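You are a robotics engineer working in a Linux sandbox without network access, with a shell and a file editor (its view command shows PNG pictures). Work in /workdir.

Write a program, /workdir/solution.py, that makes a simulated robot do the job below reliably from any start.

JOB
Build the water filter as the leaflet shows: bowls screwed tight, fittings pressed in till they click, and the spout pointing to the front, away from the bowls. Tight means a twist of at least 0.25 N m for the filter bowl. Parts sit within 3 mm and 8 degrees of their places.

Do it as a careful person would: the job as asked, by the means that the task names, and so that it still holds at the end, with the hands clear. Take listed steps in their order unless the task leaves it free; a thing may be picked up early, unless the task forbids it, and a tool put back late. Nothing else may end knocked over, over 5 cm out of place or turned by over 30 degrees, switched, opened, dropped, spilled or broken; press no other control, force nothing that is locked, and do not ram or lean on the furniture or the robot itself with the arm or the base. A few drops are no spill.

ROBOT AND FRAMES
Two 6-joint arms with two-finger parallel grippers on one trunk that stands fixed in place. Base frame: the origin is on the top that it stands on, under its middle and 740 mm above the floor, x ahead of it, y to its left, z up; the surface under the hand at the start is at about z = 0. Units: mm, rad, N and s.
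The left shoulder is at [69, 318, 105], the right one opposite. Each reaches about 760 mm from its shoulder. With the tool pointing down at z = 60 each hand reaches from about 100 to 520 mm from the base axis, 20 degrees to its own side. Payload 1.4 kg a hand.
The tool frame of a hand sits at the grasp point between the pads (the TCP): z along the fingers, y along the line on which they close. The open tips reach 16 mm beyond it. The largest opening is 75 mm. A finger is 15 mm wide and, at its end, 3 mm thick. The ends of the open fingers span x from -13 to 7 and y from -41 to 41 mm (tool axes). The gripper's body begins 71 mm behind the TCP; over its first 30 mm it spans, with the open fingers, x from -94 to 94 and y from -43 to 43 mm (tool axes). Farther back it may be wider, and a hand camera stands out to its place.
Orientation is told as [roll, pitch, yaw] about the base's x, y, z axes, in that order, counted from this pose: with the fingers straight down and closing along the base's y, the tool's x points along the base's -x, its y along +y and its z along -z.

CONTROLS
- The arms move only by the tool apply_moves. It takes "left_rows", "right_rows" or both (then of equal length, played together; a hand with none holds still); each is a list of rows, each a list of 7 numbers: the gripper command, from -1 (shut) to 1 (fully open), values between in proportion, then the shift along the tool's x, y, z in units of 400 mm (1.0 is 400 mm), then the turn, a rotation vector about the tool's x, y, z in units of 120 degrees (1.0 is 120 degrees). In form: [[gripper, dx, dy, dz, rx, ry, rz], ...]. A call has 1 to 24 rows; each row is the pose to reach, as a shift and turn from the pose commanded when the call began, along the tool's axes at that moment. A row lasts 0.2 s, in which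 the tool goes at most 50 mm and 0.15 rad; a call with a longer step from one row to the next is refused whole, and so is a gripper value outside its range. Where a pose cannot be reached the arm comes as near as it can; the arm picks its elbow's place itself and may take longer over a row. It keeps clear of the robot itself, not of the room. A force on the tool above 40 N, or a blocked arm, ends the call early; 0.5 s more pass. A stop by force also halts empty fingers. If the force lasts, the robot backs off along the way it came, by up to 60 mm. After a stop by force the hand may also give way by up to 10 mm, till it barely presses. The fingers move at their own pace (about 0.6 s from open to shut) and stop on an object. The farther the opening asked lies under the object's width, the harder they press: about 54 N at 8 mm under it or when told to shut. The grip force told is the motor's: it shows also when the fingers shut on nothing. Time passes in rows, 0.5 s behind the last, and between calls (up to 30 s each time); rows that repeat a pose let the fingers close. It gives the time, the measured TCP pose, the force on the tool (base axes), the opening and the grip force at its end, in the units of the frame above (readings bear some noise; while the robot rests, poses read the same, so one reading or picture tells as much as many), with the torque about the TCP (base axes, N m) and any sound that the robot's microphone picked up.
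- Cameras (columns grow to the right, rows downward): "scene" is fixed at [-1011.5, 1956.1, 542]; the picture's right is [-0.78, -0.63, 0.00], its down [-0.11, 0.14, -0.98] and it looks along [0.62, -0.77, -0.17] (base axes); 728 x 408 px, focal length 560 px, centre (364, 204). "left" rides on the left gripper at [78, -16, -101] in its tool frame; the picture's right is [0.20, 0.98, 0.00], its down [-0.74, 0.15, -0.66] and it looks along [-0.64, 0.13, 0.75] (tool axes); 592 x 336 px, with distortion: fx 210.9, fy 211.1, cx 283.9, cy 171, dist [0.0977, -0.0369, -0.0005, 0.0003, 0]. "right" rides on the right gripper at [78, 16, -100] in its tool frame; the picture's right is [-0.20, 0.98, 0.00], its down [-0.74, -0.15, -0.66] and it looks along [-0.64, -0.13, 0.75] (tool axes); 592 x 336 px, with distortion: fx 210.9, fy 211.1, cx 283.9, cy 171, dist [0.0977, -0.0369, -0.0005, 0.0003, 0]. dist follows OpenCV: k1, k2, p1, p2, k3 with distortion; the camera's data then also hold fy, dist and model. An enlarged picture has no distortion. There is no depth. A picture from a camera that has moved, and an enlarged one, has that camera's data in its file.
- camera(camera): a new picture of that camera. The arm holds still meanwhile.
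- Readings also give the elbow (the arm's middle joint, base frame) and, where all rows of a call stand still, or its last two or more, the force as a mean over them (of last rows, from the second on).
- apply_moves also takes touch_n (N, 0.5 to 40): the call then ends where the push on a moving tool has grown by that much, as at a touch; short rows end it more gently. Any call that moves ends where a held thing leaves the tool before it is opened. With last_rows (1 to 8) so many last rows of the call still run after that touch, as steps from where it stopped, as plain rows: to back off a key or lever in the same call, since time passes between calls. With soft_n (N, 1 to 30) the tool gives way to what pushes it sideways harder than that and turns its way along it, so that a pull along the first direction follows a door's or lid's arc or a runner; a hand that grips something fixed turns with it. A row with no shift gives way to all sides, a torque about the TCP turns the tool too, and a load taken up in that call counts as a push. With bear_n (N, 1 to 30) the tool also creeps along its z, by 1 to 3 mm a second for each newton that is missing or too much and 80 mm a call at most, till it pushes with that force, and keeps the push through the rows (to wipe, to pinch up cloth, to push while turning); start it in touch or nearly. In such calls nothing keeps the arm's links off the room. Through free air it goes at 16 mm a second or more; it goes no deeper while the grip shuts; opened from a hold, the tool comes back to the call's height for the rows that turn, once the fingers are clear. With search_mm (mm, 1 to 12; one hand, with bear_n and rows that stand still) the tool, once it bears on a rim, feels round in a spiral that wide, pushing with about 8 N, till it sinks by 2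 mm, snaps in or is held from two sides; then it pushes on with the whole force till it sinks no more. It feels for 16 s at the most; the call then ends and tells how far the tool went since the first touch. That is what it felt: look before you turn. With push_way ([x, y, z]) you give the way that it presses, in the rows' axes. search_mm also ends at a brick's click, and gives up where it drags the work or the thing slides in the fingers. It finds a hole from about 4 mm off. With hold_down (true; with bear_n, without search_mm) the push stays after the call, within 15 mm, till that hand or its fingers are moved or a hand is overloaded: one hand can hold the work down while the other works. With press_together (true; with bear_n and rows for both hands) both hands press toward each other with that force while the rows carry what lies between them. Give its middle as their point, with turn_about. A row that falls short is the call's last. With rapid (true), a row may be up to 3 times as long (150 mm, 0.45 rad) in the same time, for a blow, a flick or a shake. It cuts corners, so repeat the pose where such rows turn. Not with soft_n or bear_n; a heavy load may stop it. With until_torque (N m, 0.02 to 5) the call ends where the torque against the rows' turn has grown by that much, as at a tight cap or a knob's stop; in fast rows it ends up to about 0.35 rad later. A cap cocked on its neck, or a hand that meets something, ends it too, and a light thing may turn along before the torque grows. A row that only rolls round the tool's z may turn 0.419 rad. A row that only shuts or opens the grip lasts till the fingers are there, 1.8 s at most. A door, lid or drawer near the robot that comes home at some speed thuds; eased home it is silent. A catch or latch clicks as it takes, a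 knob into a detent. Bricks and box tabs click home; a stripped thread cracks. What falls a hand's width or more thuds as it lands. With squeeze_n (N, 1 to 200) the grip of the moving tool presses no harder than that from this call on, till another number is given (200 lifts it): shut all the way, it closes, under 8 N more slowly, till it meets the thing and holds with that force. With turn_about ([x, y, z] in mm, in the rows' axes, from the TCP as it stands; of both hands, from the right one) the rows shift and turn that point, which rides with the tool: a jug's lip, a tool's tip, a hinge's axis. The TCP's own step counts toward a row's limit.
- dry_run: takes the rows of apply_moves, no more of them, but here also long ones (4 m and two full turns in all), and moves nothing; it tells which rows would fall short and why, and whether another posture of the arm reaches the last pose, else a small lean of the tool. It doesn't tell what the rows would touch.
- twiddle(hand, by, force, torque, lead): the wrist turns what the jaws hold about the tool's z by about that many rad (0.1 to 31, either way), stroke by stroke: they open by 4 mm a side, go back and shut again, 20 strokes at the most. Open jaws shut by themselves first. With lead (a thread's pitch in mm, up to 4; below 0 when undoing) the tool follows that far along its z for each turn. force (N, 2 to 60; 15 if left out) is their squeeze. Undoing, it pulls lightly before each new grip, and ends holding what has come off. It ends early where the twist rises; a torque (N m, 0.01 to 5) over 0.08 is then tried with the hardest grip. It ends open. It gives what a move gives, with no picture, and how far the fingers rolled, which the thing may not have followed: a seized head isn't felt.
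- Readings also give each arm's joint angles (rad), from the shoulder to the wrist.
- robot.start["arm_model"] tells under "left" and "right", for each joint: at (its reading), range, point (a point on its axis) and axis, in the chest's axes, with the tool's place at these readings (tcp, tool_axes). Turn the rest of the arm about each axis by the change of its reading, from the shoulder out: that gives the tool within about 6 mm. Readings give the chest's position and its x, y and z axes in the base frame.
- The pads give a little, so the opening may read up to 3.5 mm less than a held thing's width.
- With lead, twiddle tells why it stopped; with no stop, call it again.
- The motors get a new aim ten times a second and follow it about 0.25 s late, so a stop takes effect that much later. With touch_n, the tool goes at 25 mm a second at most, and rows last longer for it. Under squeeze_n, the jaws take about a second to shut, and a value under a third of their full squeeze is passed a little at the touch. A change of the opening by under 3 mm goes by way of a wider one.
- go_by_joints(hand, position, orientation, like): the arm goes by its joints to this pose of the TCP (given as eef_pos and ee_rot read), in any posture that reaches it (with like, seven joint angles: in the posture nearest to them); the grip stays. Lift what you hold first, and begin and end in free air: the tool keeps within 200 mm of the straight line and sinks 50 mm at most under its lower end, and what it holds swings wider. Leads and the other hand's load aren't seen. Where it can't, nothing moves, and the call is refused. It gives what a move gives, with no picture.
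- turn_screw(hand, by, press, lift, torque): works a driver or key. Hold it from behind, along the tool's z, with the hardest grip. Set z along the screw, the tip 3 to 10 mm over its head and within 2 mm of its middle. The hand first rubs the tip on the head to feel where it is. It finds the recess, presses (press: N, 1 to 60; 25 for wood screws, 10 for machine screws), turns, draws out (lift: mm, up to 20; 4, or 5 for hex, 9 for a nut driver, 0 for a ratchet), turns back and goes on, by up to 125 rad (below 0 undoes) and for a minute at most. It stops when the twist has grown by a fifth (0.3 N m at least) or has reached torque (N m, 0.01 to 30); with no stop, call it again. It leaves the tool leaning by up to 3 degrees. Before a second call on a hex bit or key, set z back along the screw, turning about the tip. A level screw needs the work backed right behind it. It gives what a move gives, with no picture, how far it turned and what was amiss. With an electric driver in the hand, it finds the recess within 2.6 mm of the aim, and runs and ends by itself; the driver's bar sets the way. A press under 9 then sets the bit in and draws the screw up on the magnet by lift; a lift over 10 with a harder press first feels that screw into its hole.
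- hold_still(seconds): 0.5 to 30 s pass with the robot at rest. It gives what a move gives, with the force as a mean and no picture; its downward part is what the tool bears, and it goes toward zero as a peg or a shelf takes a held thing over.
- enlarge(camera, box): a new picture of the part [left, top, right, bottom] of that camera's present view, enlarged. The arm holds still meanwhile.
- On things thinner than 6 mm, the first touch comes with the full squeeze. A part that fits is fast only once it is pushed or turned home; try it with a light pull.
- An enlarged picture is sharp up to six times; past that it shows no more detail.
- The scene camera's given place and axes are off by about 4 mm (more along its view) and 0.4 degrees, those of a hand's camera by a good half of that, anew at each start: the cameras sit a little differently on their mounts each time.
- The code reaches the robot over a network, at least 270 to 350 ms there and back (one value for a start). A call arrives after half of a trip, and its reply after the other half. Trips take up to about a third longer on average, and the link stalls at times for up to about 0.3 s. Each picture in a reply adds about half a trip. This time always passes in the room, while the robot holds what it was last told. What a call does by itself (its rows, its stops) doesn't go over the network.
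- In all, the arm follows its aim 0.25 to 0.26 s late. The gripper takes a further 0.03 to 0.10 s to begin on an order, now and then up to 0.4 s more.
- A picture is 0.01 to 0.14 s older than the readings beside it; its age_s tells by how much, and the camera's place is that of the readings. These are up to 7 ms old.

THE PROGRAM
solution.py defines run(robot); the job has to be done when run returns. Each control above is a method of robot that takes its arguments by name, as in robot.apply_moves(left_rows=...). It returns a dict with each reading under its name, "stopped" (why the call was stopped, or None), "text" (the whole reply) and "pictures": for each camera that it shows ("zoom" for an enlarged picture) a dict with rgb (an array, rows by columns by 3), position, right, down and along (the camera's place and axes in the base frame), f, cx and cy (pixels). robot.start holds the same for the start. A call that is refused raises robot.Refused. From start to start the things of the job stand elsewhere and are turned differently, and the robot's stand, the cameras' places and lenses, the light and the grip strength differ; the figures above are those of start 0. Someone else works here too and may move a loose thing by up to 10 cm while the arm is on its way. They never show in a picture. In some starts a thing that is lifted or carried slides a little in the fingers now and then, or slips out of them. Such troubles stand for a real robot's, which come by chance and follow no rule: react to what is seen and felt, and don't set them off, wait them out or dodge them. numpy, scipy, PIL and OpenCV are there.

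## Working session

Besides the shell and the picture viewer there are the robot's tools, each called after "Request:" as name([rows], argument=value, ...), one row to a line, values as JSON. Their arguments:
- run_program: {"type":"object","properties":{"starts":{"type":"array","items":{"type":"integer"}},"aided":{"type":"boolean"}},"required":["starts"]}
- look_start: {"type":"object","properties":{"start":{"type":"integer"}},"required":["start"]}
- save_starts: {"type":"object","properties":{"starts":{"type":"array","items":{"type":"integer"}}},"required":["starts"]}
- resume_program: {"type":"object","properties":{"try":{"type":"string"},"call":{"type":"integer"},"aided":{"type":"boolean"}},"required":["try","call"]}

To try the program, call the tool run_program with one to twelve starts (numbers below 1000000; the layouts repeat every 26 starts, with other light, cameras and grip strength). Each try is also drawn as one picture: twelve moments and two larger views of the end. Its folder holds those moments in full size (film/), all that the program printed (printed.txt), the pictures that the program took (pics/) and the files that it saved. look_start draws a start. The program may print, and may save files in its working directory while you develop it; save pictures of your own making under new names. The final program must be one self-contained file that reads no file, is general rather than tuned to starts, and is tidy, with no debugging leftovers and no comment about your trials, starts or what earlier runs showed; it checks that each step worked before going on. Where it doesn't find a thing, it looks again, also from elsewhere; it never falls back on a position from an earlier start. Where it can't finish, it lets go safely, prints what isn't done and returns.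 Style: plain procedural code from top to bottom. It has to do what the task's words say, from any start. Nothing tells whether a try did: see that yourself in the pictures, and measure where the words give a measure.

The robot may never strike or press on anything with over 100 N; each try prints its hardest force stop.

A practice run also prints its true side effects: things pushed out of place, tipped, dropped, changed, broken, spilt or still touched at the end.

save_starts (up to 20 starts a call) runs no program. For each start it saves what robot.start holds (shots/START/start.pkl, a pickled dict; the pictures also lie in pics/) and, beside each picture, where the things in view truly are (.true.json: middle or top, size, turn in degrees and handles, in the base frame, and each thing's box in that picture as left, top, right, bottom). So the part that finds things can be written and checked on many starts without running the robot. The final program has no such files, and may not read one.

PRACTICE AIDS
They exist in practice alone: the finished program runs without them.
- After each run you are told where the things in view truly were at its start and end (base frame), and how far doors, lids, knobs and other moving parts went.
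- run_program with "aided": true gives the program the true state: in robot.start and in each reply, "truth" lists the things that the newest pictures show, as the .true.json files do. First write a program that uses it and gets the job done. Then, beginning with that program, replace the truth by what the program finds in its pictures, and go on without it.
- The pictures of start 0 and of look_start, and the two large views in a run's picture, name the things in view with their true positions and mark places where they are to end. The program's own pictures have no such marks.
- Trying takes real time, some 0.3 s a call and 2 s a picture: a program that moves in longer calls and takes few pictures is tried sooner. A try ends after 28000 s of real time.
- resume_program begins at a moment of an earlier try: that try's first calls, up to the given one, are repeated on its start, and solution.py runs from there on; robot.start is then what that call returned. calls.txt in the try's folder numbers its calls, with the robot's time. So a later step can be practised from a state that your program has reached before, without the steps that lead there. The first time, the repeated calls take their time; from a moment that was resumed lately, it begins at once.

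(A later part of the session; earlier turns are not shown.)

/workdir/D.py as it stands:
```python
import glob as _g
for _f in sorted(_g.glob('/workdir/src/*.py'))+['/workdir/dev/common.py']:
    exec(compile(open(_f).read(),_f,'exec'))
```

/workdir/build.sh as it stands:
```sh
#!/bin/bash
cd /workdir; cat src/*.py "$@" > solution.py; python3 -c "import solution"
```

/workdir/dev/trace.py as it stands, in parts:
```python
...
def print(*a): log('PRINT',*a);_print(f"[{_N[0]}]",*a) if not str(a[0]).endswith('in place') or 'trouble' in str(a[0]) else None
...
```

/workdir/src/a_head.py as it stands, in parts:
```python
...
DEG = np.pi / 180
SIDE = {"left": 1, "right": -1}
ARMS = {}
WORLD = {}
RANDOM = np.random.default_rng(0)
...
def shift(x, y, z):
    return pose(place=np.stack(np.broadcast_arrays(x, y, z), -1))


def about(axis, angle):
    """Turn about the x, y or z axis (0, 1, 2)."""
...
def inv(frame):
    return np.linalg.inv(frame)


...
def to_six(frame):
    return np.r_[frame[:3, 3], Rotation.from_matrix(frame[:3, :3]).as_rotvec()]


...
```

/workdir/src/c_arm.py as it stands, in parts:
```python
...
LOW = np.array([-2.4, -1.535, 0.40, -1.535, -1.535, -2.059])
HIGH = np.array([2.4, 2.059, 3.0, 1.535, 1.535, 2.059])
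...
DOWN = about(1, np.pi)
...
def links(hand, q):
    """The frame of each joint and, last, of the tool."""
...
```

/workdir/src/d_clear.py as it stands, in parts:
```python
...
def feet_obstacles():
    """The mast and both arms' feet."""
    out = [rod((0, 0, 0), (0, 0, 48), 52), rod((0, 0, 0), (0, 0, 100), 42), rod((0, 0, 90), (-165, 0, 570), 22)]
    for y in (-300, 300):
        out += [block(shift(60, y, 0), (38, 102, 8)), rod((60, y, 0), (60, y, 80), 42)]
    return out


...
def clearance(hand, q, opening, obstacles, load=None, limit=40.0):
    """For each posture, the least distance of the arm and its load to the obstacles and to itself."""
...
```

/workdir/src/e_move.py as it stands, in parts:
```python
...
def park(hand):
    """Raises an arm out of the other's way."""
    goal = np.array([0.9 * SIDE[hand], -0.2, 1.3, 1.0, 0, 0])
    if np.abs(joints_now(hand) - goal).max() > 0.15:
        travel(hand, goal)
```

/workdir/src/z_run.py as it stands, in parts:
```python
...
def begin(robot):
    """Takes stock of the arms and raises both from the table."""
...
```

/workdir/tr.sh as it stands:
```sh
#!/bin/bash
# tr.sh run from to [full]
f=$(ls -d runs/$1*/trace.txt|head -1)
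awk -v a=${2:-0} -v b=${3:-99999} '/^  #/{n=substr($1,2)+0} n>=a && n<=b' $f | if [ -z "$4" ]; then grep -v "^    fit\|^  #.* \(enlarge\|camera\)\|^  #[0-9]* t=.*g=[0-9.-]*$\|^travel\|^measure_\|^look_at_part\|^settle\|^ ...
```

```bash
cd /workdir && ./tr.sh 025_start25 162 330 | grep -v "^LOOSE\|^recover"; echo; ./tr.sh 025_start25 226 242 full | grep -v "^    fit"
```

```text
BEST knob 0.00 0 [0,0,-0,0,-0,0]
BEST knob 0.00 0 [0,-0,0,-0,0,-0]
PRINT trouble: the knob isn't where it was seen
CHECKPOINT 162 knob blue
look_around 110 4
survey
PLAN knob blue knob 0.25 left lean 58 z 26 from [145.  289.9  12.1] station None
take left knob
  #241 l n=13 p=[410.7,181.3,66.3] F=[0.8,0.2,-1.5] w=43.2 stops so far: 1,the hardest at 40 N stopped in row 8 (left hand): the force on the tool passed its limit at 40 N (the reading
PRINT trouble: the left arm was stopped: stopped in row 8 (left hand): the force on the tool passed its limit at 40 N (the readings are from after the stop)
  #242 l n=8 p=[354.7,175.9,94.4] F=[1.6,1.5,-3] w=43.2 stops so far: 1,the hardest at 40 N
CHECKPOINT 242 knob blue
PLAN knob blue knob 0.25 left lean 58 z 30 from [145.  289.9  12.1] station None
take left knob
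  #243 l n=10 p=[212.9,185.3,104.9] F=[1.5,0.9,-2.6] w=43.2 stops so far: 1,the hardest at 40 N
  #244 l n=11 p=[150.1,238.2,88.2] F=[0.8,0.5,0.3] w=43.2 stops so far: 1,the hardest at 40 N
  #245 go_by l n=0 p=[148.3,239.1,86.1] F=[0.2,0.2,0.8] w=43.2 stops so far: 1,the hardest at 40 N
BEST knob 0.51 193 [-4,-1.5,0.6,-0.1,0.5,0]
BEST knob 0.34 178 [-1,-0.1,-11,1,-0.3,-0]
  #247 l n=5 p=[147.2,251.9,62.9] F=[0.1,-5.1,12.5] w=43.2 stops so far: 1,the hardest at 40 N
BEST knob 0.59 222 [-3,0.4,0.3,0.1,2.1,0]
BEST knob 0.29 199 [-4.7,-5.4,0,4.2,0.9,0]
  #249 l n=7 p=[146,254.7,59.5] F=[1.9,-9.2,26.7] w=43.2 stops so far: 1,the hardest at 40 N
  #250 l n=7 p=[145.5,255.3,58.9] F=[1.6,-11.2,28.9] w=43.2 stops so far: 1,the hardest at 40 N
  #251 l n=7 p=[144.8,255.9,58.5] F=[0.6,-10.2,27.7] w=43.2 stops so far: 1,the hardest at 40 N
  #252 l n=7 p=[144.5,256.4,58.6] F=[1.3,-10.5,29.1] w=43.2 stops so far: 1,the hardest at 40 N
  #253 l n=7 p=[144.5,256.3,59] F=[2.3,-9.9,28.7] w=43.2 stops so far: 1,the hardest at 40 N
  #254 l n=7 p=[144.4,256.4,58.8] F=[0.8,-9.5,27.5] w=43.2 stops so far: 1,the hardest at 40 N
  #255 l n=7 p=[144.8,256.4,59.6] F=[2.3,-10.5,29.2] w=43.2 stops so far: 1,the hardest at 40 N
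  #256 l n=4 p=[148.2,270.9,68.3] F=[0.9,-7.7,26.1] w=0.0 stops so far: 1,the hardest at 40 N
  #257 l n=4 p=[167.4,268.8,71.3] F=[11.9,-5.4,28.6] w=42.3 stops so far: 1,the hardest at 40 N
PRINT trouble: the fingers missed the knob
CHECKPOINT 257 knob blue
look_around 110 4
  #258 l n=7 p=[203.6,178.2,134.9] F=[1.5,0,-2.9] w=43.5 stops so far: 1,the hardest at 40 N
  #259 l n=24 p=[222.8,201.3,203.8] F=[-0.6,-0.8,-2.3] w=43.5 stops so far: 1,the hardest at 40 N
  #260 l n=4 p=[225.6,201.9,207.8] F=[0,-1.3,-2.7] w=43.5 stops so far: 1,the hardest at 40 N
  #262 l n=12 p=[311.3,426.8,222] F=[-0.1,-3.8,-2.2] w=43.5 stops so far: 1,the hardest at 40 N
  #264 l n=24 p=[243.2,280.7,216.4] F=[1,1.3,3.4] w=43.5 stops so far: 1,the hardest at 40 N
  #265 l n=13 p=[249.5,250.2,245.8] F=[1.3,1.2,2.9] w=43.5 stops so far: 1,the hardest at 40 N
  #267 l n=24 p=[305.1,263.6,293.7] F=[-0.7,-0.7,-3.5] w=43.5 stops so far: 1,the hardest at 40 N
  #268 l n=10 p=[347.5,297.7,317.4] F=[-0.6,-0.3,-4.3] w=43.5 stops so far: 1,the hardest at 40 N
PLAN knob blue knob 0.38 left lean 58 z 30 from [143.5 288.8   8.7] station None
take left knob
  #270 l n=24 p=[193.5,168.7,139.8] F=[1.2,0.3,1.8] w=43.5 stops so far: 1,the hardest at 40 N
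  #271 l n=7 p=[171.4,174.8,114.2] F=[1.4,-0.3,1.5] w=43.5 stops so far: 1,the hardest at 40 N
  #272 l n=8 p=[147.8,231.1,88.6] F=[-1.1,0.1,0.6] w=43.5 stops so far: 1,the hardest at 40 N
BEST knob 0.50 186 [-7,0.3,-1.2,1.2,0.1,0]
BEST knob 0.36 171 [0.1,-0.3,-8.8,-2.1,0.1,-0]
  #274 l n=6 p=[146,253.1,66.6] F=[-0.6,-0.9,0.7] w=43.5 stops so far: 1,the hardest at 40 N
BEST knob 0.60 223 [-4.1,0.1,0.7,0.1,1.8,0]
  #276 l n=7 p=[148.7,259.3,60.1] F=[3.1,-6.8,25.4] w=42.9 stops so far: 1,the hardest at 40 N
  #277 l n=7 p=[148.5,259.4,60.6] F=[3.9,-8.3,28.3] w=43.2 stops so far: 1,the hardest at 40 N
  #278 l n=7 p=[147.6,259.8,61.6] F=[4.4,-8.8,29.1] w=43.2 stops so far: 1,the hardest at 40 N
  #279 l n=7 p=[147.2,260,61.2] F=[3,-7.8,29.1] w=43.2 stops so far: 1,the hardest at 40 N
  #280 l n=7 p=[147.5,259.7,61.9] F=[2.8,-8.7,28] w=43.2 stops so far: 1,the hardest at 40 N
  #281 l n=7 p=[147.1,259.9,62.1] F=[3.5,-9.3,28.4] w=43.2 stops so far: 1,the hardest at 40 N
  #282 l n=7 p=[146.8,260,61.4] F=[3.1,-9,28.8] w=43.2 stops so far: 1,the hardest at 40 N
  #283 l n=4 p=[153.4,267.8,69.5] F=[2,-1.8,2.9] w=15.3 stops so far: 2,the hardest at 40 N stopped in row 1 (left hand): the force on the tool passed its limit at 40 N (the readings 
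PRINT trouble: the left arm was stopped: stopped in row 1 (left hand): the force on the tool passed its limit at 40 N (the readings are from after the stop)
CHECKPOINT 283 knob blue
PLAN knob blue knob 0.37 left lean 50 z 31 from [143.9 289.2  19.7] station None
take left knob
  #284 l n=6 p=[149,232.4,76.8] F=[0.6,4,1.4] w=43.5 stops so far: 2,the hardest at 40 N
  #285 go_by l n=0 p=[147.9,232.7,78.1] F=[1.2,2.7,1.7] w=43.5 stops so far: 2,the hardest at 40 N
BEST knob 0.56 191 [3.1,-0.4,1,-0.3,-1.5,-0]
BEST knob 0.33 190 [0.9,-0.4,-12.8,-0.2,-3,-0]
  #287 l n=5 p=[145.7,246.5,70.8] F=[-2,-11.6,16.2] w=43.5 stops so far: 2,the hardest at 40 N
BEST knob 0.57 222 [0.4,0.2,-1.8,0.2,-0.2,0]
BEST knob 0.16 200 [-0.5,-2.3,-0.2,-8.1,-0.2,-0.1]
  #289 l n=8 p=[145.6,248.7,68.8] F=[-0.5,-19.3,32.9] w=43.5 stops so far: 2,the hardest at 40 N
  #290 l n=7 p=[145.4,249.9,68] F=[-0.5,-21.8,32] w=43.5 stops so far: 2,the hardest at 40 N
  #291 l n=7 p=[145.7,250.2,67.8] F=[0.2,-21.7,31.9] w=43.5 stops so far: 2,the hardest at 40 N
  #292 l n=7 p=[146.2,250.1,67.7] F=[-0.9,-22.3,32.3] w=43.5 stops so far: 2,the hardest at 40 N
  #293 l n=7 p=[146.1,250.3,67.7] F=[0.9,-21.8,31.8] w=43.5 stops so far: 2,the hardest at 40 N
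  #294 l n=7 p=[146.2,250.4,67.9] F=[0.6,-20.3,33.2] w=43.5 stops so far: 2,the hardest at 40 N
  #295 l n=7 p=[146.2,250.5,67.9] F=[0.9,-21,32.8] w=43.5 stops so far: 2,the hardest at 40 N
  #296 l n=4 p=[149.6,257.9,76.3] F=[1.8,-1.5,3.4] w=12.9 stops so far: 3,the hardest at 40 N stopped in row 1 (left hand): the force on the tool passed its limit at 40 N (the readings 
PRINT trouble: the left arm was stopped: stopped in row 1 (left hand): the force on the tool passed its limit at 40 N (the readings are from after the stop)
CHECKPOINT 296 knob blue
PLAN knob blue knob 0.34 left lean 65 z 29 from [143.8 290.2  16.2] station None
take left knob
  #297 l n=7 p=[148,248,78.6] F=[0.1,-2.3,0.1] w=42.9 stops so far: 3,the hardest at 40 N
  #298 go_by l n=0 p=[149.6,248,79] F=[-0.5,-0.3,-1.3] w=42.9 stops so far: 3,the hardest at 40 N
BEST knob 0.58 172 [-2.4,0.2,0.7,0.1,-0.7,0]
BEST knob 0.47 170 [3.5,0.1,-13.1,-0.2,0.5,-0]
  #300 l n=4 p=[148,266.4,60.6] F=[0.1,-4.2,0.5] w=42.9 stops so far: 3,the hardest at 40 N
BEST knob 0.58 190 [-0.5,-0.2,-0.6,0.1,0.8,0]
BEST knob 0.23 189 [-1.4,2.4,-0.8,8.7,0,-0]
  #302 l n=6 p=[148.1,266.5,60.5] F=[-1,-2.4,1] w=42.9 stops so far: 3,the hardest at 40 N
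  #303 l n=7 p=[149.5,263.4,65.1] F=[0.1,-2.5,0.4] w=42.9 stops so far: 3,the hardest at 40 N
  #304 l n=7 p=[146.8,265.9,67.2] F=[-0.9,-2.5,1.4] w=42.9 stops so far: 3,the hardest at 40 N
  #305 l n=7 p=[147,266.7,66.9] F=[-0.4,-3.2,0.7] w=42.9 stops so far: 3,the hardest at 40 N
  #306 l n=7 p=[147.4,266.1,65.9] F=[-1.2,-1.4,0.8] w=42.9 stops so far: 3,the hardest at 40 N
  #307 l n=7 p=[147.5,265.7,67.8] F=[-0.5,-2.4,0.9] w=42.9 stops so far: 3,the hardest at 40 N
  #308 l n=7 p=[147.1,266.9,67] F=[-0.7,-2.5,1] w=42.9 stops so far: 3,the hardest at 40 N
  #309 l n=4 p=[147.1,267,66.9] F=[-0.1,-2.6,1.4] w=0.0 stops so far: 3,the hardest at 40 N
  #310 l n=4 p=[147,267.1,66.8] F=[-0.1,-1.7,1] w=42.6 stops so far: 3,the hardest at 40 N
PRINT trouble: the fingers missed the knob
CHECKPOINT 310 knob blue
look_around 110 4
  #311 l n=9 p=[203,196.1,185.9] F=[-0.1,-1,-2.1] w=42.6 stops so far: 3,the hardest at 40 N
  #312 l n=23 p=[268,222.9,287.9] F=[-0.4,-3.3,-2.2] w=42.6 stops so far: 3,the hardest at 40 N
  #314 l n=10 p=[262.3,201,301.6] F=[-1.4,0.5,-2.7] w=42.6 stops so far: 3,the hardest at 40 N
  #316 l n=19 p=[268.3,208.3,299.3] F=[-1.8,-2.3,-4.4] w=42.6 stops so far: 3,the hardest at 40 N
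  #318 l n=24 p=[267.3,208.2,299.6] F=[-0.7,-1.9,-2.7] w=42.6 stops so far: 3,the hardest at 40 N
  #319 l n=9 p=[266.3,207.3,299.2] F=[-1.5,-0.6,-0.9] w=42.6 stops so far: 3,the hardest at 40 N
PLAN knob blue knob 0.25 left lean 65 z 25 from [145.5 286.9  12.6] station None
take left knob
  #321 l n=24 p=[341.9,272,307.7] F=[2,1,3.1] w=42.6 stops so far: 3,the hardest at 40 N
  #322 l n=19 p=[363.9,201.3,265.3] F=[-3.4,-1,-4] w=42.6 stops so far: 3,the hardest at 40 N
  #323 l n=8 p=[404.9,143.2,286.6] F=[4.7,2.6,3] w=42.6 stops so far: 3,the hardest at 40 N
BEST knob 0.00 0 [0,0,0,-0,-0,0]
BEST knob 0.00 0 [-0,-0,0,0,-0,0]
PRINT trouble: the knob isn't where it was seen
CHECKPOINT 324 knob blue
look_around 110 4
  #325 l n=24 p=[414.1,188.6,283.4] F=[3.4,-0.1,3.1] w=42.6 stops so far: 3,the hardest at 40 N
  #326 l n=11 p=[380,207.1,280.1] F=[2,-0.6,1.5] w=42.6 stops so far: 3,the hardest at 40 N
  #328 l n=19 p=[379.9,207.1,277.4] F=[-1.1,-1.5,0] w=42.6 stops so far: 3,the hardest at 40 N
  #330 l n=23 p=[380.8,208.8,275.9] F=[-0.1,-1.3,-2.1] w=42.6 stops so far: 3,the hardest at 40 N

  #226 r n=11 p=[362.3,-287.2,257.4] F=[-3.3,0.2,-4.8] w=75.0
travel right
  #228 r n=12 p=[171.3,-105.9,200.3] F=[3.2,1.2,2.6] w=75.0
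travel right
  #230 r n=18 p=[157.3,-78.4,295.7] F=[-0.2,2.1,2.5] w=75.0
travel right
  #232 r n=13 p=[442,-91.2,218.2] F=[-6.6,-0.7,-4.3] w=75.0
travel right
  #234 r n=24 p=[202.3,-108.2,283.7] F=[0.4,1.5,2.6] w=75.0
  #235 r n=7 p=[187.4,-114.2,286.9] F=[1.5,1.2,2.3] w=75.0
find_parts None 0.04 True
LOOSE bowl/blu(320,94,53|0)0.35 bowl/blu(416,107,52|0)0.29 bowl/blu(539,73,51|0)0.21 cart/whi(410,530,43|0)0.23 cart/bla(344,551,40|1)0.30 cart/ora(485,537,44|0)0.22 ring/red(237,365,20|0)0.30 ring/red(234,450,19|0)0.27 ring/red(2
PLAN knob blue knob 0.25 left lean 58 z 26 from [145.  289.9  12.1] station None
travel right
  #237 r n=24 p=[327.1,-437,335.7] F=[-1.3,1.7,-2.9] w=75.0
  #238 r n=11 p=[265.7,-565.7,362.9] F=[-0.2,2.8,-3.1] w=75.0
take left knob
travel left 43
  #239 l n=24 p=[350.4,46.4,145.8] F=[3,-2.1,0.1] w=43.2
  #240 l n=5 p=[331.4,99.6,109.6] F=[2.2,-2.8,0.8] w=43.2
  #241 l n=13 p=[410.7,181.3,66.3] F=[0.8,0.2,-1.5] w=43.2 stops so far: 1,the hardest at 40 N stopped in row 8 (left hand): the force on the tool passed its limit at 40 N (the reading
PRINT trouble: the left arm was stopped: stopped in row 8 (left hand): the force on the tool passed its limit at 40 N (the readings are from after the stop)
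recover
withdraw left
  #242 l n=8 p=[354.7,175.9,94.4] F=[1.6,1.5,-3] w=43.2 stops so far: 1,the hardest at 40 N
CHECKPOINT 242 knob blue
PLAN knob blue knob 0.25 left lean 58 z 30 from [145.  289.9  12.1] station None
take left knob
travel left 43
```

```bash
cd /workdir && W=600 ./tr.sh 025_start3 84 380 | grep -v "^recover" | sed -e 's/ring.red([^ ]*//g' -e 's/cart.\(whi\|bla\)[^ ]*//g'
```

```text
LOOSE bowl/blu(290,-128,53|0)0.38 bowl/blu(364,-160,53|0)0.33 bowl/blu(441,-74,53|0)0.31   cart/ora(93,122,42|0)0.46    knob/blu(125,4,17|0)0.32 knob/red(34,161,16|0)0.38 nipp/ora(117,51,23|0)0.23 spou/chr(193,-131,9|96)0.08 BASE [323,99.2,0,0,0,-86.4]
CHECKPOINT 84 nipple orange
PLAN nipple orange nipple 0.74 left lean 13 z 41 from [117.8  51.1   1. ] station None
take left nipple
BEST nipple 0.93 248 [0,0.3,1.2,-0.1,0,0.1]
BEST nipple 0.87 261 [-0.4,-0.6,-0.4,0,0.2,-0.2]
lift left
bring_over left 20
line_up left 12
AT [-0.4,2,20.8,-0.1,-0.6,120] seat off [-0.2,-0.7,1.3]
ENTER True [ 0.  -0.6 -7.3]
  #104 l n=4 p=[271.6,230,78.1] F=[-0.4,0.3,7.7] w=14.5 heard: snap
check_seated left nipple
BEST nipple 0.81 313 [-0,-0.1,0.2,-0.6,-0.1,0]
PRINT hose nipple: in place
CHECKPOINT 109 knob blue
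PLAN knob blue knob 0.82 right lean 20 z 28 from [125.4   4.9   0.5] station None
take right knob
BEST knob 0.08 223 [17.8,-2.6,0,0.1,0.1,-0]
BEST knob 0.09 191 [-20.3,-2.4,-0.1,0,-0.8,-0]
PRINT trouble: the knob isn't where it was seen
CHECKPOINT 113 knob blue
look_around 110 4
LOOSE bowl/blu(290,-128,53|0)0.38 bowl/blu(364,-160,53|0)0.33 bowl/blu(441,-74,53|0)0.31   cart/ora(93,122,42|0)0.46    knob/red(34,161,16|0)0.38 spou/chr(193,-131,9|96)0.08 knob/blu(76,39,16|179)0.28 BASE [323,99.2,0,0,0,-86.4]
PLAN knob blue cartridge 0.47 left lean 28 z 66 from [ 93.3 122.7   0.1] station [465,510,0,0,0,0]
take left cartridge
BEST cartridge 0.84 259 [-0.7,-1.3,2.1,-0.6,-0.4,-10.3]
BEST cartridge 0.79 294 [0.7,0.5,-0.4,0,0.2,3.8]
lift left
lay_down left
bring_over left 25
CHECKPOINT 141 knob blue
PLAN knob blue knob 0.16 left lean 130 z 17 from [76.4 39.5 32.9] station [169.1,499,13,-110.4,29.6,110.4]
take left knob
BEST knob 0.67 182 [0.5,0.2,-2.1,0.5,0.1,-0]
BEST knob 0.72 198 [-0.5,-0.7,0.6,-0.9,-0.6,-0.1]
lift left
lay_down left
bring_over left 25
CHECKPOINT 158 knob blue
PLAN knob blue knob 0.41 left lean 58 z 26 from [169.1 499.   13. ] station None
take left knob
BEST knob 0.51 199 [-4.2,-11.1,0.3,1.4,-0.4,-0]
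BEST knob 0.41 181 [-2.4,-11.9,-10.5,-1,-1,-0]
BEST knob 0.71 222 [-2.4,-0.4,-0.2,0.2,-0.8,-0]
lift left
bring_over left 20
line_up left 12
AT [-1.6,1.8,24.9,0.9,0.2,90] seat off [1,-1.1,0.7]
ENTER True [-1.  -0.7 -5.8]
AT [1,-5.3,1.5,-5.3,3.2,90.3] seat off [1.1,-1,0.8]
PRINT trouble: there was no click
CHECKPOINT 186 knob blue
bring_over left 20
line_up left 12
AT [-0.7,4.9,19.9,4.6,-3.5,90.1] seat off [1.2,-1,0.6]
AT [-2.9,0.9,20.5,0.9,0.1,90.4] seat off [1.3,-0.9,0.5]
ENTER True [-0.8 -1.4 -6.2]
  #199 l n=4 p=[274.8,143.4,59.6] F=[-3.3,0,7.7] w=24.4 heard: snap
check_seated left knob
BEST knob 0.69 236 [0.1,-0.7,0.5,0.1,0,-0]
PRINT blue knob: in place
CHECKPOINT 204 knob red
PLAN knob red knob 0.82 left lean 20 z 28 from [ 34.2 161.9  -0.2] station None
take left knob
BEST knob 0.79 229 [1.2,-2.6,1.5,-1.1,-0.4,0.2]
BEST knob 0.77 231 [-0.5,0.9,-0.3,0.5,-0,-0.2]
PRINT trouble: the fingers missed the knob
CHECKPOINT 217 knob red
look_around 110 4
LOOSE bowl/blu(290,-128,53|0)0.38 bowl/blu(364,-160,53|0)0.33 bowl/blu(441,-74,53|0)0.31      spou/chr(193,-131,9|96)0.08 cart/ora(465,510,42|0)0.00 knob/red(35,161,16|0)0.37 BASE [323,99.2,0,0,0,-86.4]
PLAN knob red knob 0.89 right lean 20 z 28 from [ 35.1 162.    0.1] station None
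take right knob
PRINT trouble: no clear way for the right arm
CHECKPOINT 227 knob red
PLAN knob red knob 1.01 right lean 28 z 27 from [ 35.1 162.    0.1] station None
take right knob
PRINT trouble: no clear way for the right arm
CHECKPOINT 229 knob red
PLAN knob red knob 1.04 right lean 13 z 28 from [ 35.1 162.    0.1] station None
take right knob
PRINT trouble: no clear way for the right arm
CHECKPOINT 231 knob red
PLAN knob red knob 1.14 left lean 20 z 28 from [ 35.1 162.    0.1] station None
take left knob
BEST knob 0.00 0 [0,0,0,0,-0,0]
BEST knob 0.00 0 [-0,0,0,-0,-0,-0]
PRINT trouble: the knob isn't where it was seen
CHECKPOINT 234 knob red
look_around 110 4
LOOSE bowl/blu(290,-128,53|0)0.38 bowl/blu(364,-160,53|0)0.33 bowl/blu(441,-74,53|0)0.31      spou/chr(193,-131,9|96)0.08 cart/ora(465,510,42|0)0.00 BASE [323,99.2,0,0,0,-86.4]
survey
LOOSE bowl/blu(290,-128,53|0)0.38 bowl/blu(364,-160,53|0)0.33 bowl/blu(441,-74,53|0)0.31      spou/chr(193,-131,9|96)0.08 cart/ora(465,510,42|0)0.00 knob/red(34,161,20|0)0.18 BASE [323,99.2,0,0,0,-86.4]
PLAN knob red knob 1.42 right lean 28 z 27 from [ 34.1 161.3   3.9] station None
take right knob
BEST knob 0.68 213 [-1.4,-1,-1.2,0.4,0.7,-0.1]
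BEST knob 0.75 218 [0.4,-0,-0.1,-0.3,-0.1,1.1]
lift right
bring_over right 20
line_up right 12
PRINT trouble: the base isn't where it was seen
CHECKPOINT 322 knob red
find_base
look_around 150 3
PRINT trouble: the filter base wasn't found
CHECKPOINT 335 knob red
find_base
look_around 150 3
put_aside right
lay_down right
bring_over right 25
CHECKPOINT 352 knob red
PLAN knob red knob 1.50 left lean 13 z 28 from [ 33.  160.3   2.6] station None
take left knob
BEST knob 0.07 189 [2.5,2.3,-0.1,0.3,0.6,-0.1]
BEST knob 0.19 174 [-2.2,9.5,0.9,-0.6,-0.3,0.3]
PRINT trouble: the knob isn't where it was seen
CHECKPOINT 358 knob red
look_around 110 4
LOOSE bowl/blu(290,-128,53|0)0.38 bowl/blu(364,-160,53|0)0.33 bowl/blu(441,-74,53|0)0.31      spou/chr(193,-131,9|96)0.08 cart/ora(465,510,42|0)0.00 knob/red(183,72,13|90)0.10 BASE [323.8,153.8,0,-0,-0,-95.8]
PLAN knob red knob 0.54 left lean 88 z 25 from [194.9  84.6  13.9] station [319,499.1,13,46.7,80.9,-46.7]
take left knob
BEST knob 0.00 0 [0,0,0,0,-0,0]
BEST knob 0.00 0 [-0,0,0,-0,-0,-0]
PRINT trouble: the knob isn't where it was seen
PRINT not done: red knob,seal ring 1,seal ring 2,seal ring 3,sediment cartridge,carbon cartridge,ceramic cartridge,bowl 1,bowl 2,bowl 3,spout
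END 861.0
```

```bash
cd /workdir && ./tr.sh 025_start3 205 234 full | grep -v "^    fit\|LOOSE\|PLAN\|BEST"; ./tr.sh 025_start3 236 300 full | grep  "^  #" | head -60
```

```text
  #205 l n=17 p=[30.6,189.9,93.9] F=[0.5,-0.9,1.1] w=43.5
look_at_part left knob 5
  #207 l n=5 p=[32.6,185,82] F=[-1,0.3,3.1] w=43.5
look_at_part left knob 2
  #209 l n=9 p=[33.5,185.6,80.4] F=[-1.9,0.7,2.1] w=43.5
settle left 1.8
  #210 l n=7 p=[32.2,190,80.5] F=[-2.2,-0.4,2.6] w=43.5
  #211 l n=7 p=[31.3,190.7,80.8] F=[-1.3,-0.1,2.1] w=43.5
  #212 l n=7 p=[31.5,190.4,80.7] F=[-0.4,-0.1,2.7] w=43.5
  #213 l n=7 p=[32.6,191.3,81.5] F=[-1.2,-0.8,3.6] w=43.5
  #214 l n=7 p=[32.9,191,81] F=[-2.6,1.2,2.2] w=43.5
  #215 l n=7 p=[31.6,190.8,80.7] F=[-1.4,0.1,3.3] w=43.5
  #216 l n=4 p=[32,190.7,80.3] F=[-1.6,0.4,1.4] w=0.0
  #217 l n=4 p=[31.7,190.9,80.2] F=[0.5,-0.7,2.2] w=43.5
PRINT trouble: the fingers missed the knob
recover
CHECKPOINT 217 knob red
look_around 110 4
travel left
  #218 l n=21 p=[136.7,41.6,253.4] F=[-2.5,2.3,-3.4] w=43.5
travel left
  #220 l n=11 p=[122.6,46.4,263.5] F=[2.2,-0.4,2.2] w=43.5
travel left
  #222 l n=21 p=[120.3,46.4,262.5] F=[1.9,-0.2,2.7] w=43.5
travel left
  #224 l n=20 p=[111.9,47.3,258.7] F=[3.2,-0.6,2.7] w=43.5
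find_parts None 0.06 True
travel left
  #226 l n=24 p=[112,48.5,258.2] F=[1.8,-1.2,3.2] w=43.5
  #227 l n=4 p=[110.9,51.1,256.4] F=[1,-1.9,4] w=43.5
take right knob
travel right 43
PRINT trouble: no clear way for the right arm
recover
CHECKPOINT 227 knob red
travel left
  #228 l n=24 p=[51.8,-136.8,506.7] F=[-0.7,4.4,-4.7] w=43.5
  #229 l n=15 p=[145.4,46.3,266.1] F=[1.6,-2.8,3.9] w=43.5
take right knob
travel right 43
PRINT trouble: no clear way for the right arm
recover
CHECKPOINT 229 knob red
travel left
  #230 l n=24 p=[87.2,-145.5,540.2] F=[-1.8,1.4,-2.7] w=43.5
  #231 l n=14 p=[155.2,44.8,272] F=[0.7,-2.2,2.9] w=43.5
take right knob
travel right 43
PRINT trouble: no clear way for the right arm
recover
CHECKPOINT 231 knob red
take left knob
travel left 43
  #232 l n=24 p=[78.1,-145.4,568.2] F=[0.3,2.1,-3] w=43.5
  #233 l n=8 p=[68,-148.2,564.7] F=[-0.3,-0.7,1.6] w=43.5
look_at_part left knob 5
PRINT trouble: the knob isn't where it was seen
recover
CHECKPOINT 234 knob red
look_around 110 4
travel left
  #236 l n=10 p=[73.4,-104.5,343.9] F=[3.4,-3.7,3.4] w=43.5
  #238 l n=19 p=[33.3,-210.9,492.1] F=[-0.3,-2,2.7] w=43.5
  #240 l n=16 p=[38.4,-219.8,515.4] F=[-1.2,1.5,0] w=43.5
  #241 l n=14 p=[39,-219.6,507.2] F=[-0.5,1.7,-0.3] w=43.5
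  #243 l n=24 p=[40.1,-220,512.5] F=[-1.1,0.9,0.2] w=43.5
  #244 l n=11 p=[40.2,-220,512.9] F=[-0.1,1.5,-0.6] w=43.5
  #246 l n=24 p=[28.5,-196.1,544.9] F=[0.7,-0.4,-0.3] w=43.5
  #247 l n=20 p=[87.8,-197.2,517.5] F=[2.2,-4.4,4] w=43.5
  #249 l n=24 p=[62,-162.9,566.6] F=[-0.4,2.3,-1] w=43.5
  #250 l n=13 p=[158.3,-66.2,302.5] F=[3.6,-3.5,2.7] w=43.5
  #252 l n=24 p=[321.7,79.1,184.2] F=[3.1,-1,0.7] w=43.5
  #253 l n=7 p=[306.8,160.4,142.7] F=[2.7,0.4,-0.6] w=43.5
  #255 l n=23 p=[300.3,93.4,154.3] F=[0.6,1.1,1.5] w=43.5
  #257 l n=14 p=[303.9,91.8,158.4] F=[0.1,0.3,1.4] w=43.5
  #258 l n=24 p=[278.1,198.5,59.5] F=[-2.5,-15.5,15.1] w=44.9
  #259 l n=15 p=[356.7,357.7,109.2] F=[-3.7,1.6,-0.6] w=43.5
  #261 l n=19 p=[204.7,444.8,154.1] F=[-0.5,-1.3,-2.2] w=43.5
  #263 l n=15 p=[241,297.7,113.2] F=[0.2,1.5,-1.2] w=43.5
  #265 l n=24 p=[149.8,237.2,112.4] F=[-0.9,-1.7,-3] w=43.5
  #266 l n=3 p=[149.9,236.7,112.5] F=[-0.1,-0.6,-2.7] w=43.5
  #268 l n=24 p=[121,260.4,76] F=[0.6,0.7,1.5] w=43.5
  #269 l n=4 p=[120.6,258.8,73.8] F=[-0.9,2.9,-1.3] w=43.5
  #271 l n=24 p=[120.8,258.8,73.7] F=[-0.2,2,-1] w=43.5
  #272 l n=19 p=[312.7,345.4,138.5] F=[0.1,-1.2,-2.8] w=43.5
  #273 l n=9 p=[374.5,336.2,229] F=[-0.2,0.1,-3.1] w=43.5
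  #275 l n=19 p=[227.6,-5.8,168.1] F=[3.7,-0.9,1.9] w=43.5
  #277 l n=24 p=[362.3,343.1,174.8] F=[-4.6,-1,-3.7] w=43.5
  #278 l n=2 p=[361.8,343.2,175.4] F=[-4.4,-1.9,-3.2] w=43.5
  #280 l n=24 p=[157,77.7,183.7] F=[0.8,-3.3,1.1] w=43.5
  #281 l n=11 p=[69.5,70.3,237] F=[0.4,-2.2,2.2] w=43.5
  #283 l n=21 p=[-45,153.3,264.5] F=[0.6,-1.5,-4.2] w=43.5
  #285 l n=24 p=[-44.3,154.3,264.5] F=[0.1,-1.6,-2.4] w=43.5
  #286 l n=9 p=[70.9,117,261.6] F=[-1.2,0.7,-0.1] w=43.5
  #288 l n=24 p=[-61.7,167.4,268.5] F=[1.8,-2.1,-4.1] w=43.5
  #289 l n=17 p=[93.8,3.1,217.1] F=[-1.4,3,-3.1] w=43.5
  #291 l n=24 p=[-131.2,163,258.5] F=[0.6,-1.7,-4] w=43.5
  #292 l n=24 p=[317,115.8,453.1] F=[-1.5,0.5,-6.1] w=43.5
  #293 l n=9 p=[392.8,195.5,477.7] F=[-0.6,-1.6,-1.4] w=43.5
  #294 r n=24 p=[368.7,-208,228.7] F=[1.5,0,2.1] w=42.9
  #295 r n=7 p=[346.8,-161.5,216.9] F=[1,-0.7,1] w=42.9
  #297 r n=24 p=[341.9,-198.1,223.1] F=[-0.4,0.6,-1.7] w=42.9
  #298 r n=11 p=[381.3,-214.4,253.6] F=[0.1,0.2,-2.1] w=42.9
  #300 r n=12 p=[328.5,-189.8,230.9] F=[3,-0.2,2.5] w=42.9
```

```bash
cd /workdir && cat > dev/m3.py <<'EOF'
def dry(hand,qs):
    ch=inv(links(hand,ARMS[hand]['order'])[-1])@links(hand,np.array(qs))[-1]
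    rows=[[1.0,*(to_six(c)/np.repeat([400,120*DEG],3)).tolist()] for c in ch]
    try: return WORLD['robot'].dry_run(**{hand+'_rows':rows})
    except WORLD['robot'].Refused as e: return {'text':'REFUSED '+str(e)}
def run(robot):
    begin(robot);WORLD['fixtures']=[]
    for h in SIDE: park(h)
    hand='left';out=[]
    q=RANDOM.uniform(LOW+0.05,HIGH-0.05,(400000,6));T=links(hand,q)[-1]
    k=(T[:,2,2]<-0.2)&(T[:,2,3]>10)&(T[:,2,3]<300);q=q[k]
    c=clearance(hand,q,43,feet_obstacles(),limit=80);k=(c>0)&(c<60);q=q[k];c=c[k]
    for i in range(8):
        r=dry(hand,np.linspace(ARMS[hand]['order'],q[i],25)[1:]);print(q[i].round(2).tolist(),c[i].round(),r['text'][:700]);
    print(r.keys())
    # a real move that falls short
    tool=shift(95,190,150)@about(2,-90*DEG)@DOWN
    for i in range(400):
        r=dry(hand,np.linspace(ARMS[hand]['order'],q[i],25)[1:]);out.append((q[i],r['text']))
    pickle.dump((ARMS[hand]['order'],out),open('dry.pkl','wb'))
EOF
sed -i '1i import pickle' dev/m3.py; ./build.sh dev/m3.py
```

```text
(no output)
```

Request:
run_program(starts=[1])

```text
start 1: the program ran to its end; ended at 151 s after 414 calls; force stops 0; side effects: none; picture: runs/026_start1/film.png
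truly, at the start (base frame, mm): filter base middle [450.0, 97.0, 36.0], turned -84.0 degrees; seal ring middle [208.0, 310.0, 23.0], turned 96.0 degrees; sediment cartridge middle [425.0, 373.0, 43.0], turned 42.0 degrees; seal ring middle [218.0, 224.0, 23.0], turned 96.0 degrees; carbon cartridge middle [330.0, 285.0, 43.0], turned -50.0 degrees; seal ring middle [227.0, 139.0, 23.0], turned 96.0 degrees; ceramic cartridge middle [558.0, 303.0, 43.0], turned 84.0 degrees; filter bowl middle [306.0, -191.0, 54.0], turned 71.0 degrees; filter bowl middle [406.0, -180.0, 54.0], turned 107.0 degrees; filter bowl middle [490.0, -134.0, 54.0], turned 76.0 degrees; hose nipple middle [184.0, -25.0, 23.0], turned 154.0 degrees; blue knob middle [134.0, -100.0, 17.0], turned 115.0 degrees; red knob middle [309.0, 16.0, 17.0], turned 68.0 degrees; spout middle [238.0, -130.0, 73.0], turned 0.0 degrees; corner post middle [410.0, -260.0, 50.0], turned 90.0 degrees; glass peg middle [454.0, -260.0, 60.0], turned 90.0 degrees
truly, at the end (base frame, mm): filter base middle [450.0, 97.0, 36.0], turned -84.0 degrees; seal ring middle [208.0, 310.0, 23.0], turned 96.0 degrees; sediment cartridge middle [425.0, 373.0, 43.0], turned 42.0 degrees; seal ring middle [218.0, 224.0, 23.0], turned 96.0 degrees; carbon cartridge middle [330.0, 285.0, 43.0], turned -50.0 degrees; seal ring middle [227.0, 139.0, 23.0], turned 96.0 degrees; ceramic cartridge middle [558.0, 303.0, 43.0], turned 84.0 degrees; filter bowl middle [306.0, -191.0, 54.0], turned 71.0 degrees; filter bowl middle [406.0, -180.0, 54.0], turned 107.0 degrees; filter bowl middle [490.0, -134.0, 54.0], turned 76.0 degrees; hose nipple middle [184.0, -25.0, 23.0], turned 154.0 degrees; blue knob middle [134.0, -100.0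, 17.0], turned 115.0 degrees; red knob middle [309.0, 16.0, 17.0], turned 68.0 degrees; spout middle [238.0, -130.0, 73.0], turned 0.0 degrees; long rail middle [267.0, -560.0, 7.0], turned -90.0 degrees; orange t-shirt middle [305.0, 695.0, 22.0], its own corners (two of the hem, then the upper outer ends) [[338.0, 715.0, 6.0], [357.0, 704.0, 2.0], [285.0, 748.0, 3.0], [376.0, 647.0, 1.0]], the middle of its top edge [262.0, 678.0, 5.0], 25% lying open
[-1.8, -0.71, 2.72, 0.83, -0.15, 1.89] 37.0 left hand would fall short: row 24 (row 24: the arm would meet the robot's body; short by 22.0 mm and 0.052 rad; no clear posture reaches the last pose from here; it does with the tool turned by [0.262, 0.017, -0.052] rad about the base axes)
[-1.31, -1.31, 2.51, 1.4, -1.11, 1.45] 41.0 every row is in reach
[-1.3, 0.05, 1.84, 0.72, -0.89, 1.48] 46.0 every row is in reach
[1.24, -0.29, 2.79, -0.16, -1.23, -0.26] 39.0 every row is in reach
[0.37, -0.23, 2.34, 1.43, 0.74, 1.65] 43.0 every row is in reach
[0.14, -1.0, 2.86, 0.59, -0.43, 1.85] 35.0 every row is in reach
[-0.53, -0.46, 2.57, 0.95, 0.32, -0.48] 6.0 every row is in reach
[2.04, -0.82, 2.66, 0.68, 0.95, -0.58] 30.0 every row is in reach
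dict_keys(['stopped', 'text', 'every row is in reach', 'pictures'])
```

```bash
cd /workdir && cat > t.py <<'EOF'
from D import *
import re,collections
o,out=pickle.load(open('runs/026_start1/dry.pkl','rb'))
C=collections.Counter(re.sub(r'[-\d.]+','#',t)[:260] for q,t in out)
for k,v in C.most_common(14): print(v,k)
EOF
python3 t.py
```

```text
244 every row is in reach
24 left hand would fall short: row # (row #: joint # at its end (# is at the shoulder); short by # mm and # rad; another posture of the arm reaches the last pose)
14 left hand would fall short: row # (row #: the arm would meet the robot's body; short by # mm and # rad; no clear posture reaches the last pose from here; it does with the tool turned by [#, #, #] rad about the base axes)
12 left hand would fall short: row #, # (row #: the arm would meet the robot's body; short by # mm and # rad; no clear posture reaches the last pose from here; it does with the tool turned by [#, #, #] rad about the base axes)
10 left hand would fall short: row # (row #: the arm would meet the robot's body; short by # mm and # rad; another posture of the arm reaches the last pose)
10 left hand would fall short: row #, #, #, #, #, #, # (row #: the arm would meet the robot's body; short by # mm and # rad; another posture of the arm reaches the last pose)
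8 left hand would fall short: row #, #, #, #, #, #, # (row #: the arm would meet the other arm; short by # mm and # rad; another posture of the arm reaches the last pose)
7 left hand would fall short: row #, #, #, #, #, # (row #: the arm would meet the robot's body; short by # mm and # rad; another posture of the arm reaches the last pose)
6 left hand would fall short: row # (row #: the arm would meet the robot's body; short by # mm and # rad; no clear posture reaches the last pose from here)
5 left hand would fall short: row #, #, #, # (row #: the arm would meet the robot's body; short by # mm and # rad; another posture of the arm reaches the last pose)
5 left hand would fall short: row #, #, #, #, # (row #: the arm would meet the robot's body; short by # mm and # rad; another posture of the arm reaches the last pose)
4 left hand would fall short: row #, #, #, # (row #: joint # at its end (# is at the shoulder); short by # mm and # rad; another posture of the arm reaches the last pose)
4 left hand would fall short: row #, #, # (row #: the arm would meet the other arm; short by # mm and # rad; no clear posture reaches the last pose from here)
4 left hand would fall short: row #, #, # (row #: the arm would meet the robot's body; short by # mm and # rad; no clear posture reaches the last pose from here; it does with the tool turned by [#, #, #] rad about the base axes)
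```

```bash
cd /workdir && cat > t.py <<'EOF'
from D import *
import re,collections
o,out=pickle.load(open('runs/026_start1/dry.pkl','rb'))
for h in SIDE: ARMS[h]={'error':np.zeros(24),'play':np.zeros(6)}
ARMS['right']['read']=np.array([-.9,-.2,1.3,1,0,0])
n=0
for q,t in out:
    m=re.search(r'short: row ([\d, ]+) \(row (\d+): ([^;]*); short by ([\d.]+)',t)
    if m and 'joint' in m[3] and n<14:
        n+=1;qq=np.linspace(o,q,25)[int(m[2])];print(m[1],'|',m[2],m[3][:22],m[4],qq.round(2).tolist())
print(set(re.search(r'\(row \d+: ([^;]*);',t)[1] for q,t in out if 'short' in t))
n=0
for q,t in out:
    m=re.search(r'short: row ([\d, ]+) \(row (\d+): ([^;]*); short by ([\d.]+)',t)
    if m and 'body' in m[3] and n<30:
        n+=1;qq=np.linspace(o,q,25)[int(m[2])];print(m[1],'|',m[2],m[4],qq.round(2).tolist(),links('left',qq)[-1][:3,3],clearance('left',qq,75,[],limit=99),[clearance('left',qq,75,[f],limit=99)[0].round() for f in feet_obstacles()])
EOF
python3 t.py | sed 's/np.float64//g'
```

```text
22 | 22 joint 6 at its end (1  33.0 [-1.95, -0.53, 2.5, 0.64, -0.64, 0.18]
18, 19, 20, 21, 22, 23, 24 | 18 joint 4, 6 at its end  8.0 [-1.08, -0.43, 2.36, 1.22, 1.01, -1.47]
16, 22, 23, 24 | 16 joint 4 at its end (1  44.0 [-1.2, 0.11, 1.42, 0.88, -0.59, -0.99]
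21, 22, 23, 24 | 21 joint 4 at its end (1  16.0 [-1.54, 0.04, 2.67, 0.36, 1.14, -1.26]
21 | 21 joint 4 at its end (1  34.0 [-1.21, 0.23, 1.28, 0.85, -1.11, -0.41]
21 | 21 joint 4 at its end (1  26.0 [-1.16, 0.08, 1.71, 1.03, -0.15, -1.31]
20, 21, 22, 23, 24 | 20 joint 6 at its end (1  9.0 [-1.12, 0.14, 2.47, 0.82, 1.11, -1.13]
19 | 19 joint 4 at its end (1  34.0 [-1.15, 0.23, 1.42, 1.01, -0.93, -0.92]
18, 21, 22, 23, 24 | 18 joint 4, 6 at its end  17.0 [-1.35, 0.31, 1.88, 1.3, 0.25, -0.86]
16, 18, 19, 20, 21, 22, 23, 24 | 16 joint 4 at its end (1  37.0 [-1.21, -0.05, 1.59, 1.1, -0.81, -1.01]
22 | 22 joint 4 at its end (1  46.0 [-1.46, 0.48, 1.32, 1.28, 1.24, -1.38]
23 | 23 joint 4 at its end (1  23.0 [-1.46, -0.31, 2.17, 1.32, -1.06, -0.2]
21, 22, 23, 24 | 21 joint 6 at its end (1  6.0 [-0.69, 0.06, 2.17, 1.38, 0.52, -1.26]
23 | 23 joint 4 at its end (1  24.0 [-1.15, -1.25, 2.77, 0.44, -0.87, -1.07]
{'joint 4 at its end (1 is at the shoulder)', "the arm would meet the robot's body", 'joint 4, 5 at its end (1 is at the shoulder)', 'the arm would meet the other arm', 'joint 5 at its end (1 is at the shoulder)', 'joint 3 at its end (1 is at the shoulder)', 'the arm is stretched', 'joint 6 at its end (1 is at the shoulder)', 'joint 4, 6 at its end (1 is at the shoulder)'}
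24 | 24 22.0 [-1.8, -0.71, 2.72, 0.83, -0.15, 1.89] [-44.4 143.9  36.6] [30.] [(30.0), (30.0), (30.0), (30.0), (30.0), (30.0), (30.0)]
24 | 24 26.0 [-1.04, -0.82, 2.91, 0.57, -0.2, 1.83] [ 89.3 102.7  18.2] [23.3] [(23.0), (23.0), (23.0), (23.0), (23.0), (6.0), (23.0)]
19, 20, 21, 22, 23, 24 | 19 47.0 [-1.53, 0.35, 1.64, 1.18, -0.99, 1.48] [-87.  -59.1 180.8] [99.] [(83.0), (31.0), (-22.0), (99.0), (99.0), (99.0), (99.0)]
23 | 23 22.0 [-0.87, -1.24, 2.65, 1.03, -0.61, -1.63] [116.4 142.2 111.7] [19.8] [(20.0), (20.0), (20.0), (20.0), (20.0), (20.0), (20.0)]
19, 20, 21, 22, 23, 24 | 19 28.0 [-1.63, 0.38, 1.29, 1.37, -0.41, 0.57] [-49.6 -46.7 168.2] [99.] [(90.0), (38.0), (-9.0), (99.0), (99.0), (99.0), (99.0)]
21, 22, 23, 24 | 21 37.0 [-1.85, 0.14, 1.92, 0.0, 0.62, 0.97] [ -12.6 -192.8  175.6] [99.] [(99.0), (93.0), (-15.0), (99.0), (99.0), (99.0), (99.0)]
24 | 24 13.0 [-0.98, 0.17, 2.65, -0.46, -1.21, -0.2] [83.5 -8.  21.8] [99.] [(-9.0), (1.0), (52.0), (99.0), (99.0), (63.0), (99.0)]
17, 19, 20, 21, 22, 23, 24 | 17 36.0 [-1.19, -0.33, 2.34, 0.58, -0.82, -0.87] [ 68.8  12.9 111.7] [99.] [(49.0), (3.0), (22.0), (99.0), (99.0), (99.0), (99.0)]
17, 18, 19, 20, 21, 22, 23, 24 | 17 17.0 [-1.09, 0.2, 2.19, 0.97, -0.57, 0.97] [53.9 51.3 40.3] [99.] [(-11.0), (-1.0), (48.0), (99.0), (99.0), (99.0), (99.0)]
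23, 24 | 23 11.0 [-1.53, -0.02, 2.28, 1.22, -0.3, 0.42] [ -0.2 169.4  58.5] [52.2] [(26.0), (7.0), (28.0), (52.0), (52.0), (31.0), (52.0)]
24 | 24 22.0 [-0.75, -1.0, 2.9, 0.63, -0.36, 1.1] [108.9 123.3  37.6] [21.6] [(22.0), (22.0), (22.0), (22.0), (22.0), (22.0), (22.0)]
22, 23, 24 | 22 4.0 [-1.7, -0.33, 2.62, 1.17, 0.77, -0.3] [176.2 223.   76.7] [-2.1] [(-2.0), (-2.0), (-2.0), (-2.0), (-2.0), (-2.0), (-2.0)]
18, 19, 20, 21, 22, 23, 24 | 18 29.0 [-1.29, -0.19, 2.25, 0.99, -0.84, 1.48] [-25.1  40.5 151.5] [99.] [(86.0), (39.0), (-22.0), (99.0), (99.0), (99.0), (99.0)]
23, 24 | 23 11.0 [1.24, -0.44, 2.65, 0.96, -0.48, 0.37] [176.2 357.9  33.3] [21.4] [(21.0), (21.0), (21.0), (21.0), (21.0), (21.0), (21.0)]
21, 22, 23, 24 | 21 15.0 [0.18, 0.09, 2.55, 1.29, -0.81, 0.14] [133.7 187.1  83. ] [7.4] [(7.0), (7.0), (7.0), (7.0), (7.0), (7.0), (7.0)]
24 | 24 15.0 [-1.95, -0.69, 2.78, 0.82, 0.82, 1.38] [ 95.8 138.6  25.2] [35.8] [(36.0), (36.0), (36.0), (36.0), (36.0), (24.0), (36.0)]
24 | 24 17.0 [0.09, -0.26, 2.59, 1.13, 0.16, -1.2] [136.5 373.4  20. ] [2.6] [(3.0), (3.0), (3.0), (3.0), (3.0), (3.0), (3.0)]
18, 19, 20, 21, 22, 23, 24 | 18 62.0 [-1.5, 0.45, 1.52, 0.59, -0.99, -0.12] [ -43.6 -148.3  136.3] [99.] [(80.0), (28.0), (23.0), (99.0), (96.0), (99.0), (99.0)]
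24 | 24 18.0 [-0.12, -1.01, 2.86, 0.93, 0.11, -1.83] [208.6 343.7  21.2] [1.7] [(2.0), (2.0), (2.0), (2.0), (2.0), (2.0), (2.0)]
24 | 24 18.0 [0.96, -0.19, 2.38, 1.43, -0.38, -1.37] [126.6 356.6  58.9] [-4.2] [(-4.0), (-4.0), (-4.0), (-4.0), (-4.0), (-4.0), (-4.0)]
22 | 22 28.0 [-1.75, -1.23, 2.8, 0.67, -0.06, -0.85] [ 48.5 110.8  81.3] [34.4] [(34.0), (34.0), (34.0), (34.0), (34.0), (34.0), (34.0)]
23, 24 | 23 19.0 [-0.78, -0.65, 2.81, 0.75, -0.94, -1.19] [ 74.2 130.3  27. ] [36.3] [(36.0), (36.0), (36.0), (36.0), (36.0), (19.0), (26.0)]
24 | 24 15.0 [2.02, 0.3, 2.48, 1.31, 0.64, -0.42] [-68.4 303.5  66.6] [10.3] [(10.0), (10.0), (10.0), (10.0), (10.0), (10.0), (10.0)]
23, 24 | 23 4.0 [1.23, -0.68, 2.7, 0.55, 0.52, 0.31] [ 56.6 501.9  47.5] [19.4] [(19.0), (19.0), (19.0), (19.0), (19.0), (19.0), (19.0)]
21, 22, 23, 24 | 21 53.0 [-1.85, 0.46, 1.89, 0.47, -1.09, 1.71] [-209.7  -32.9  109. ] [99.] [(49.0), (25.0), (-27.0), (99.0), (99.0), (99.0), (99.0)]
18, 19, 20, 21, 22, 23, 24 | 18 27.0 [-1.34, 0.17, 1.97, 0.94, -0.73, 0.53] [-1.6  0.4 98.8] [99.] [(14.0), (-21.0), (-6.0), (99.0), (99.0), (99.0), (99.0)]
18, 19, 20, 21, 22, 23, 24 | 18 17.0 [-1.36, 0.14, 2.27, -0.44, -0.71, 0.61] [  23.5 -137.   118.8] [99.] [(48.0), (-4.0), (-15.0), (87.0), (99.0), (99.0), (99.0)]
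21 | 21 28.0 [-1.23, -0.5, 2.43, 0.92, -0.51, -1.09] [ 81.2 101.9  74.3] [63.3] [(63.0), (63.0), (63.0), (63.0), (63.0), (63.0), (63.0)]
21, 22, 23, 24 | 21 8.0 [2.01, 0.27, 2.41, 1.38, -0.79, 0.49] [141.8 436.3  90.4] [31.] [(31.0), (31.0), (31.0), (31.0), (31.0), (23.0), (31.0)]
19, 20, 21, 22, 23, 24 | 19 22.0 [-1.58, -0.16, 1.89, 1.29, -0.71, 0.09] [-53.6  91.1 184.8] [76.5] [(77.0), (67.0), (-13.0), (77.0), (77.0), (77.0), (77.0)]
```

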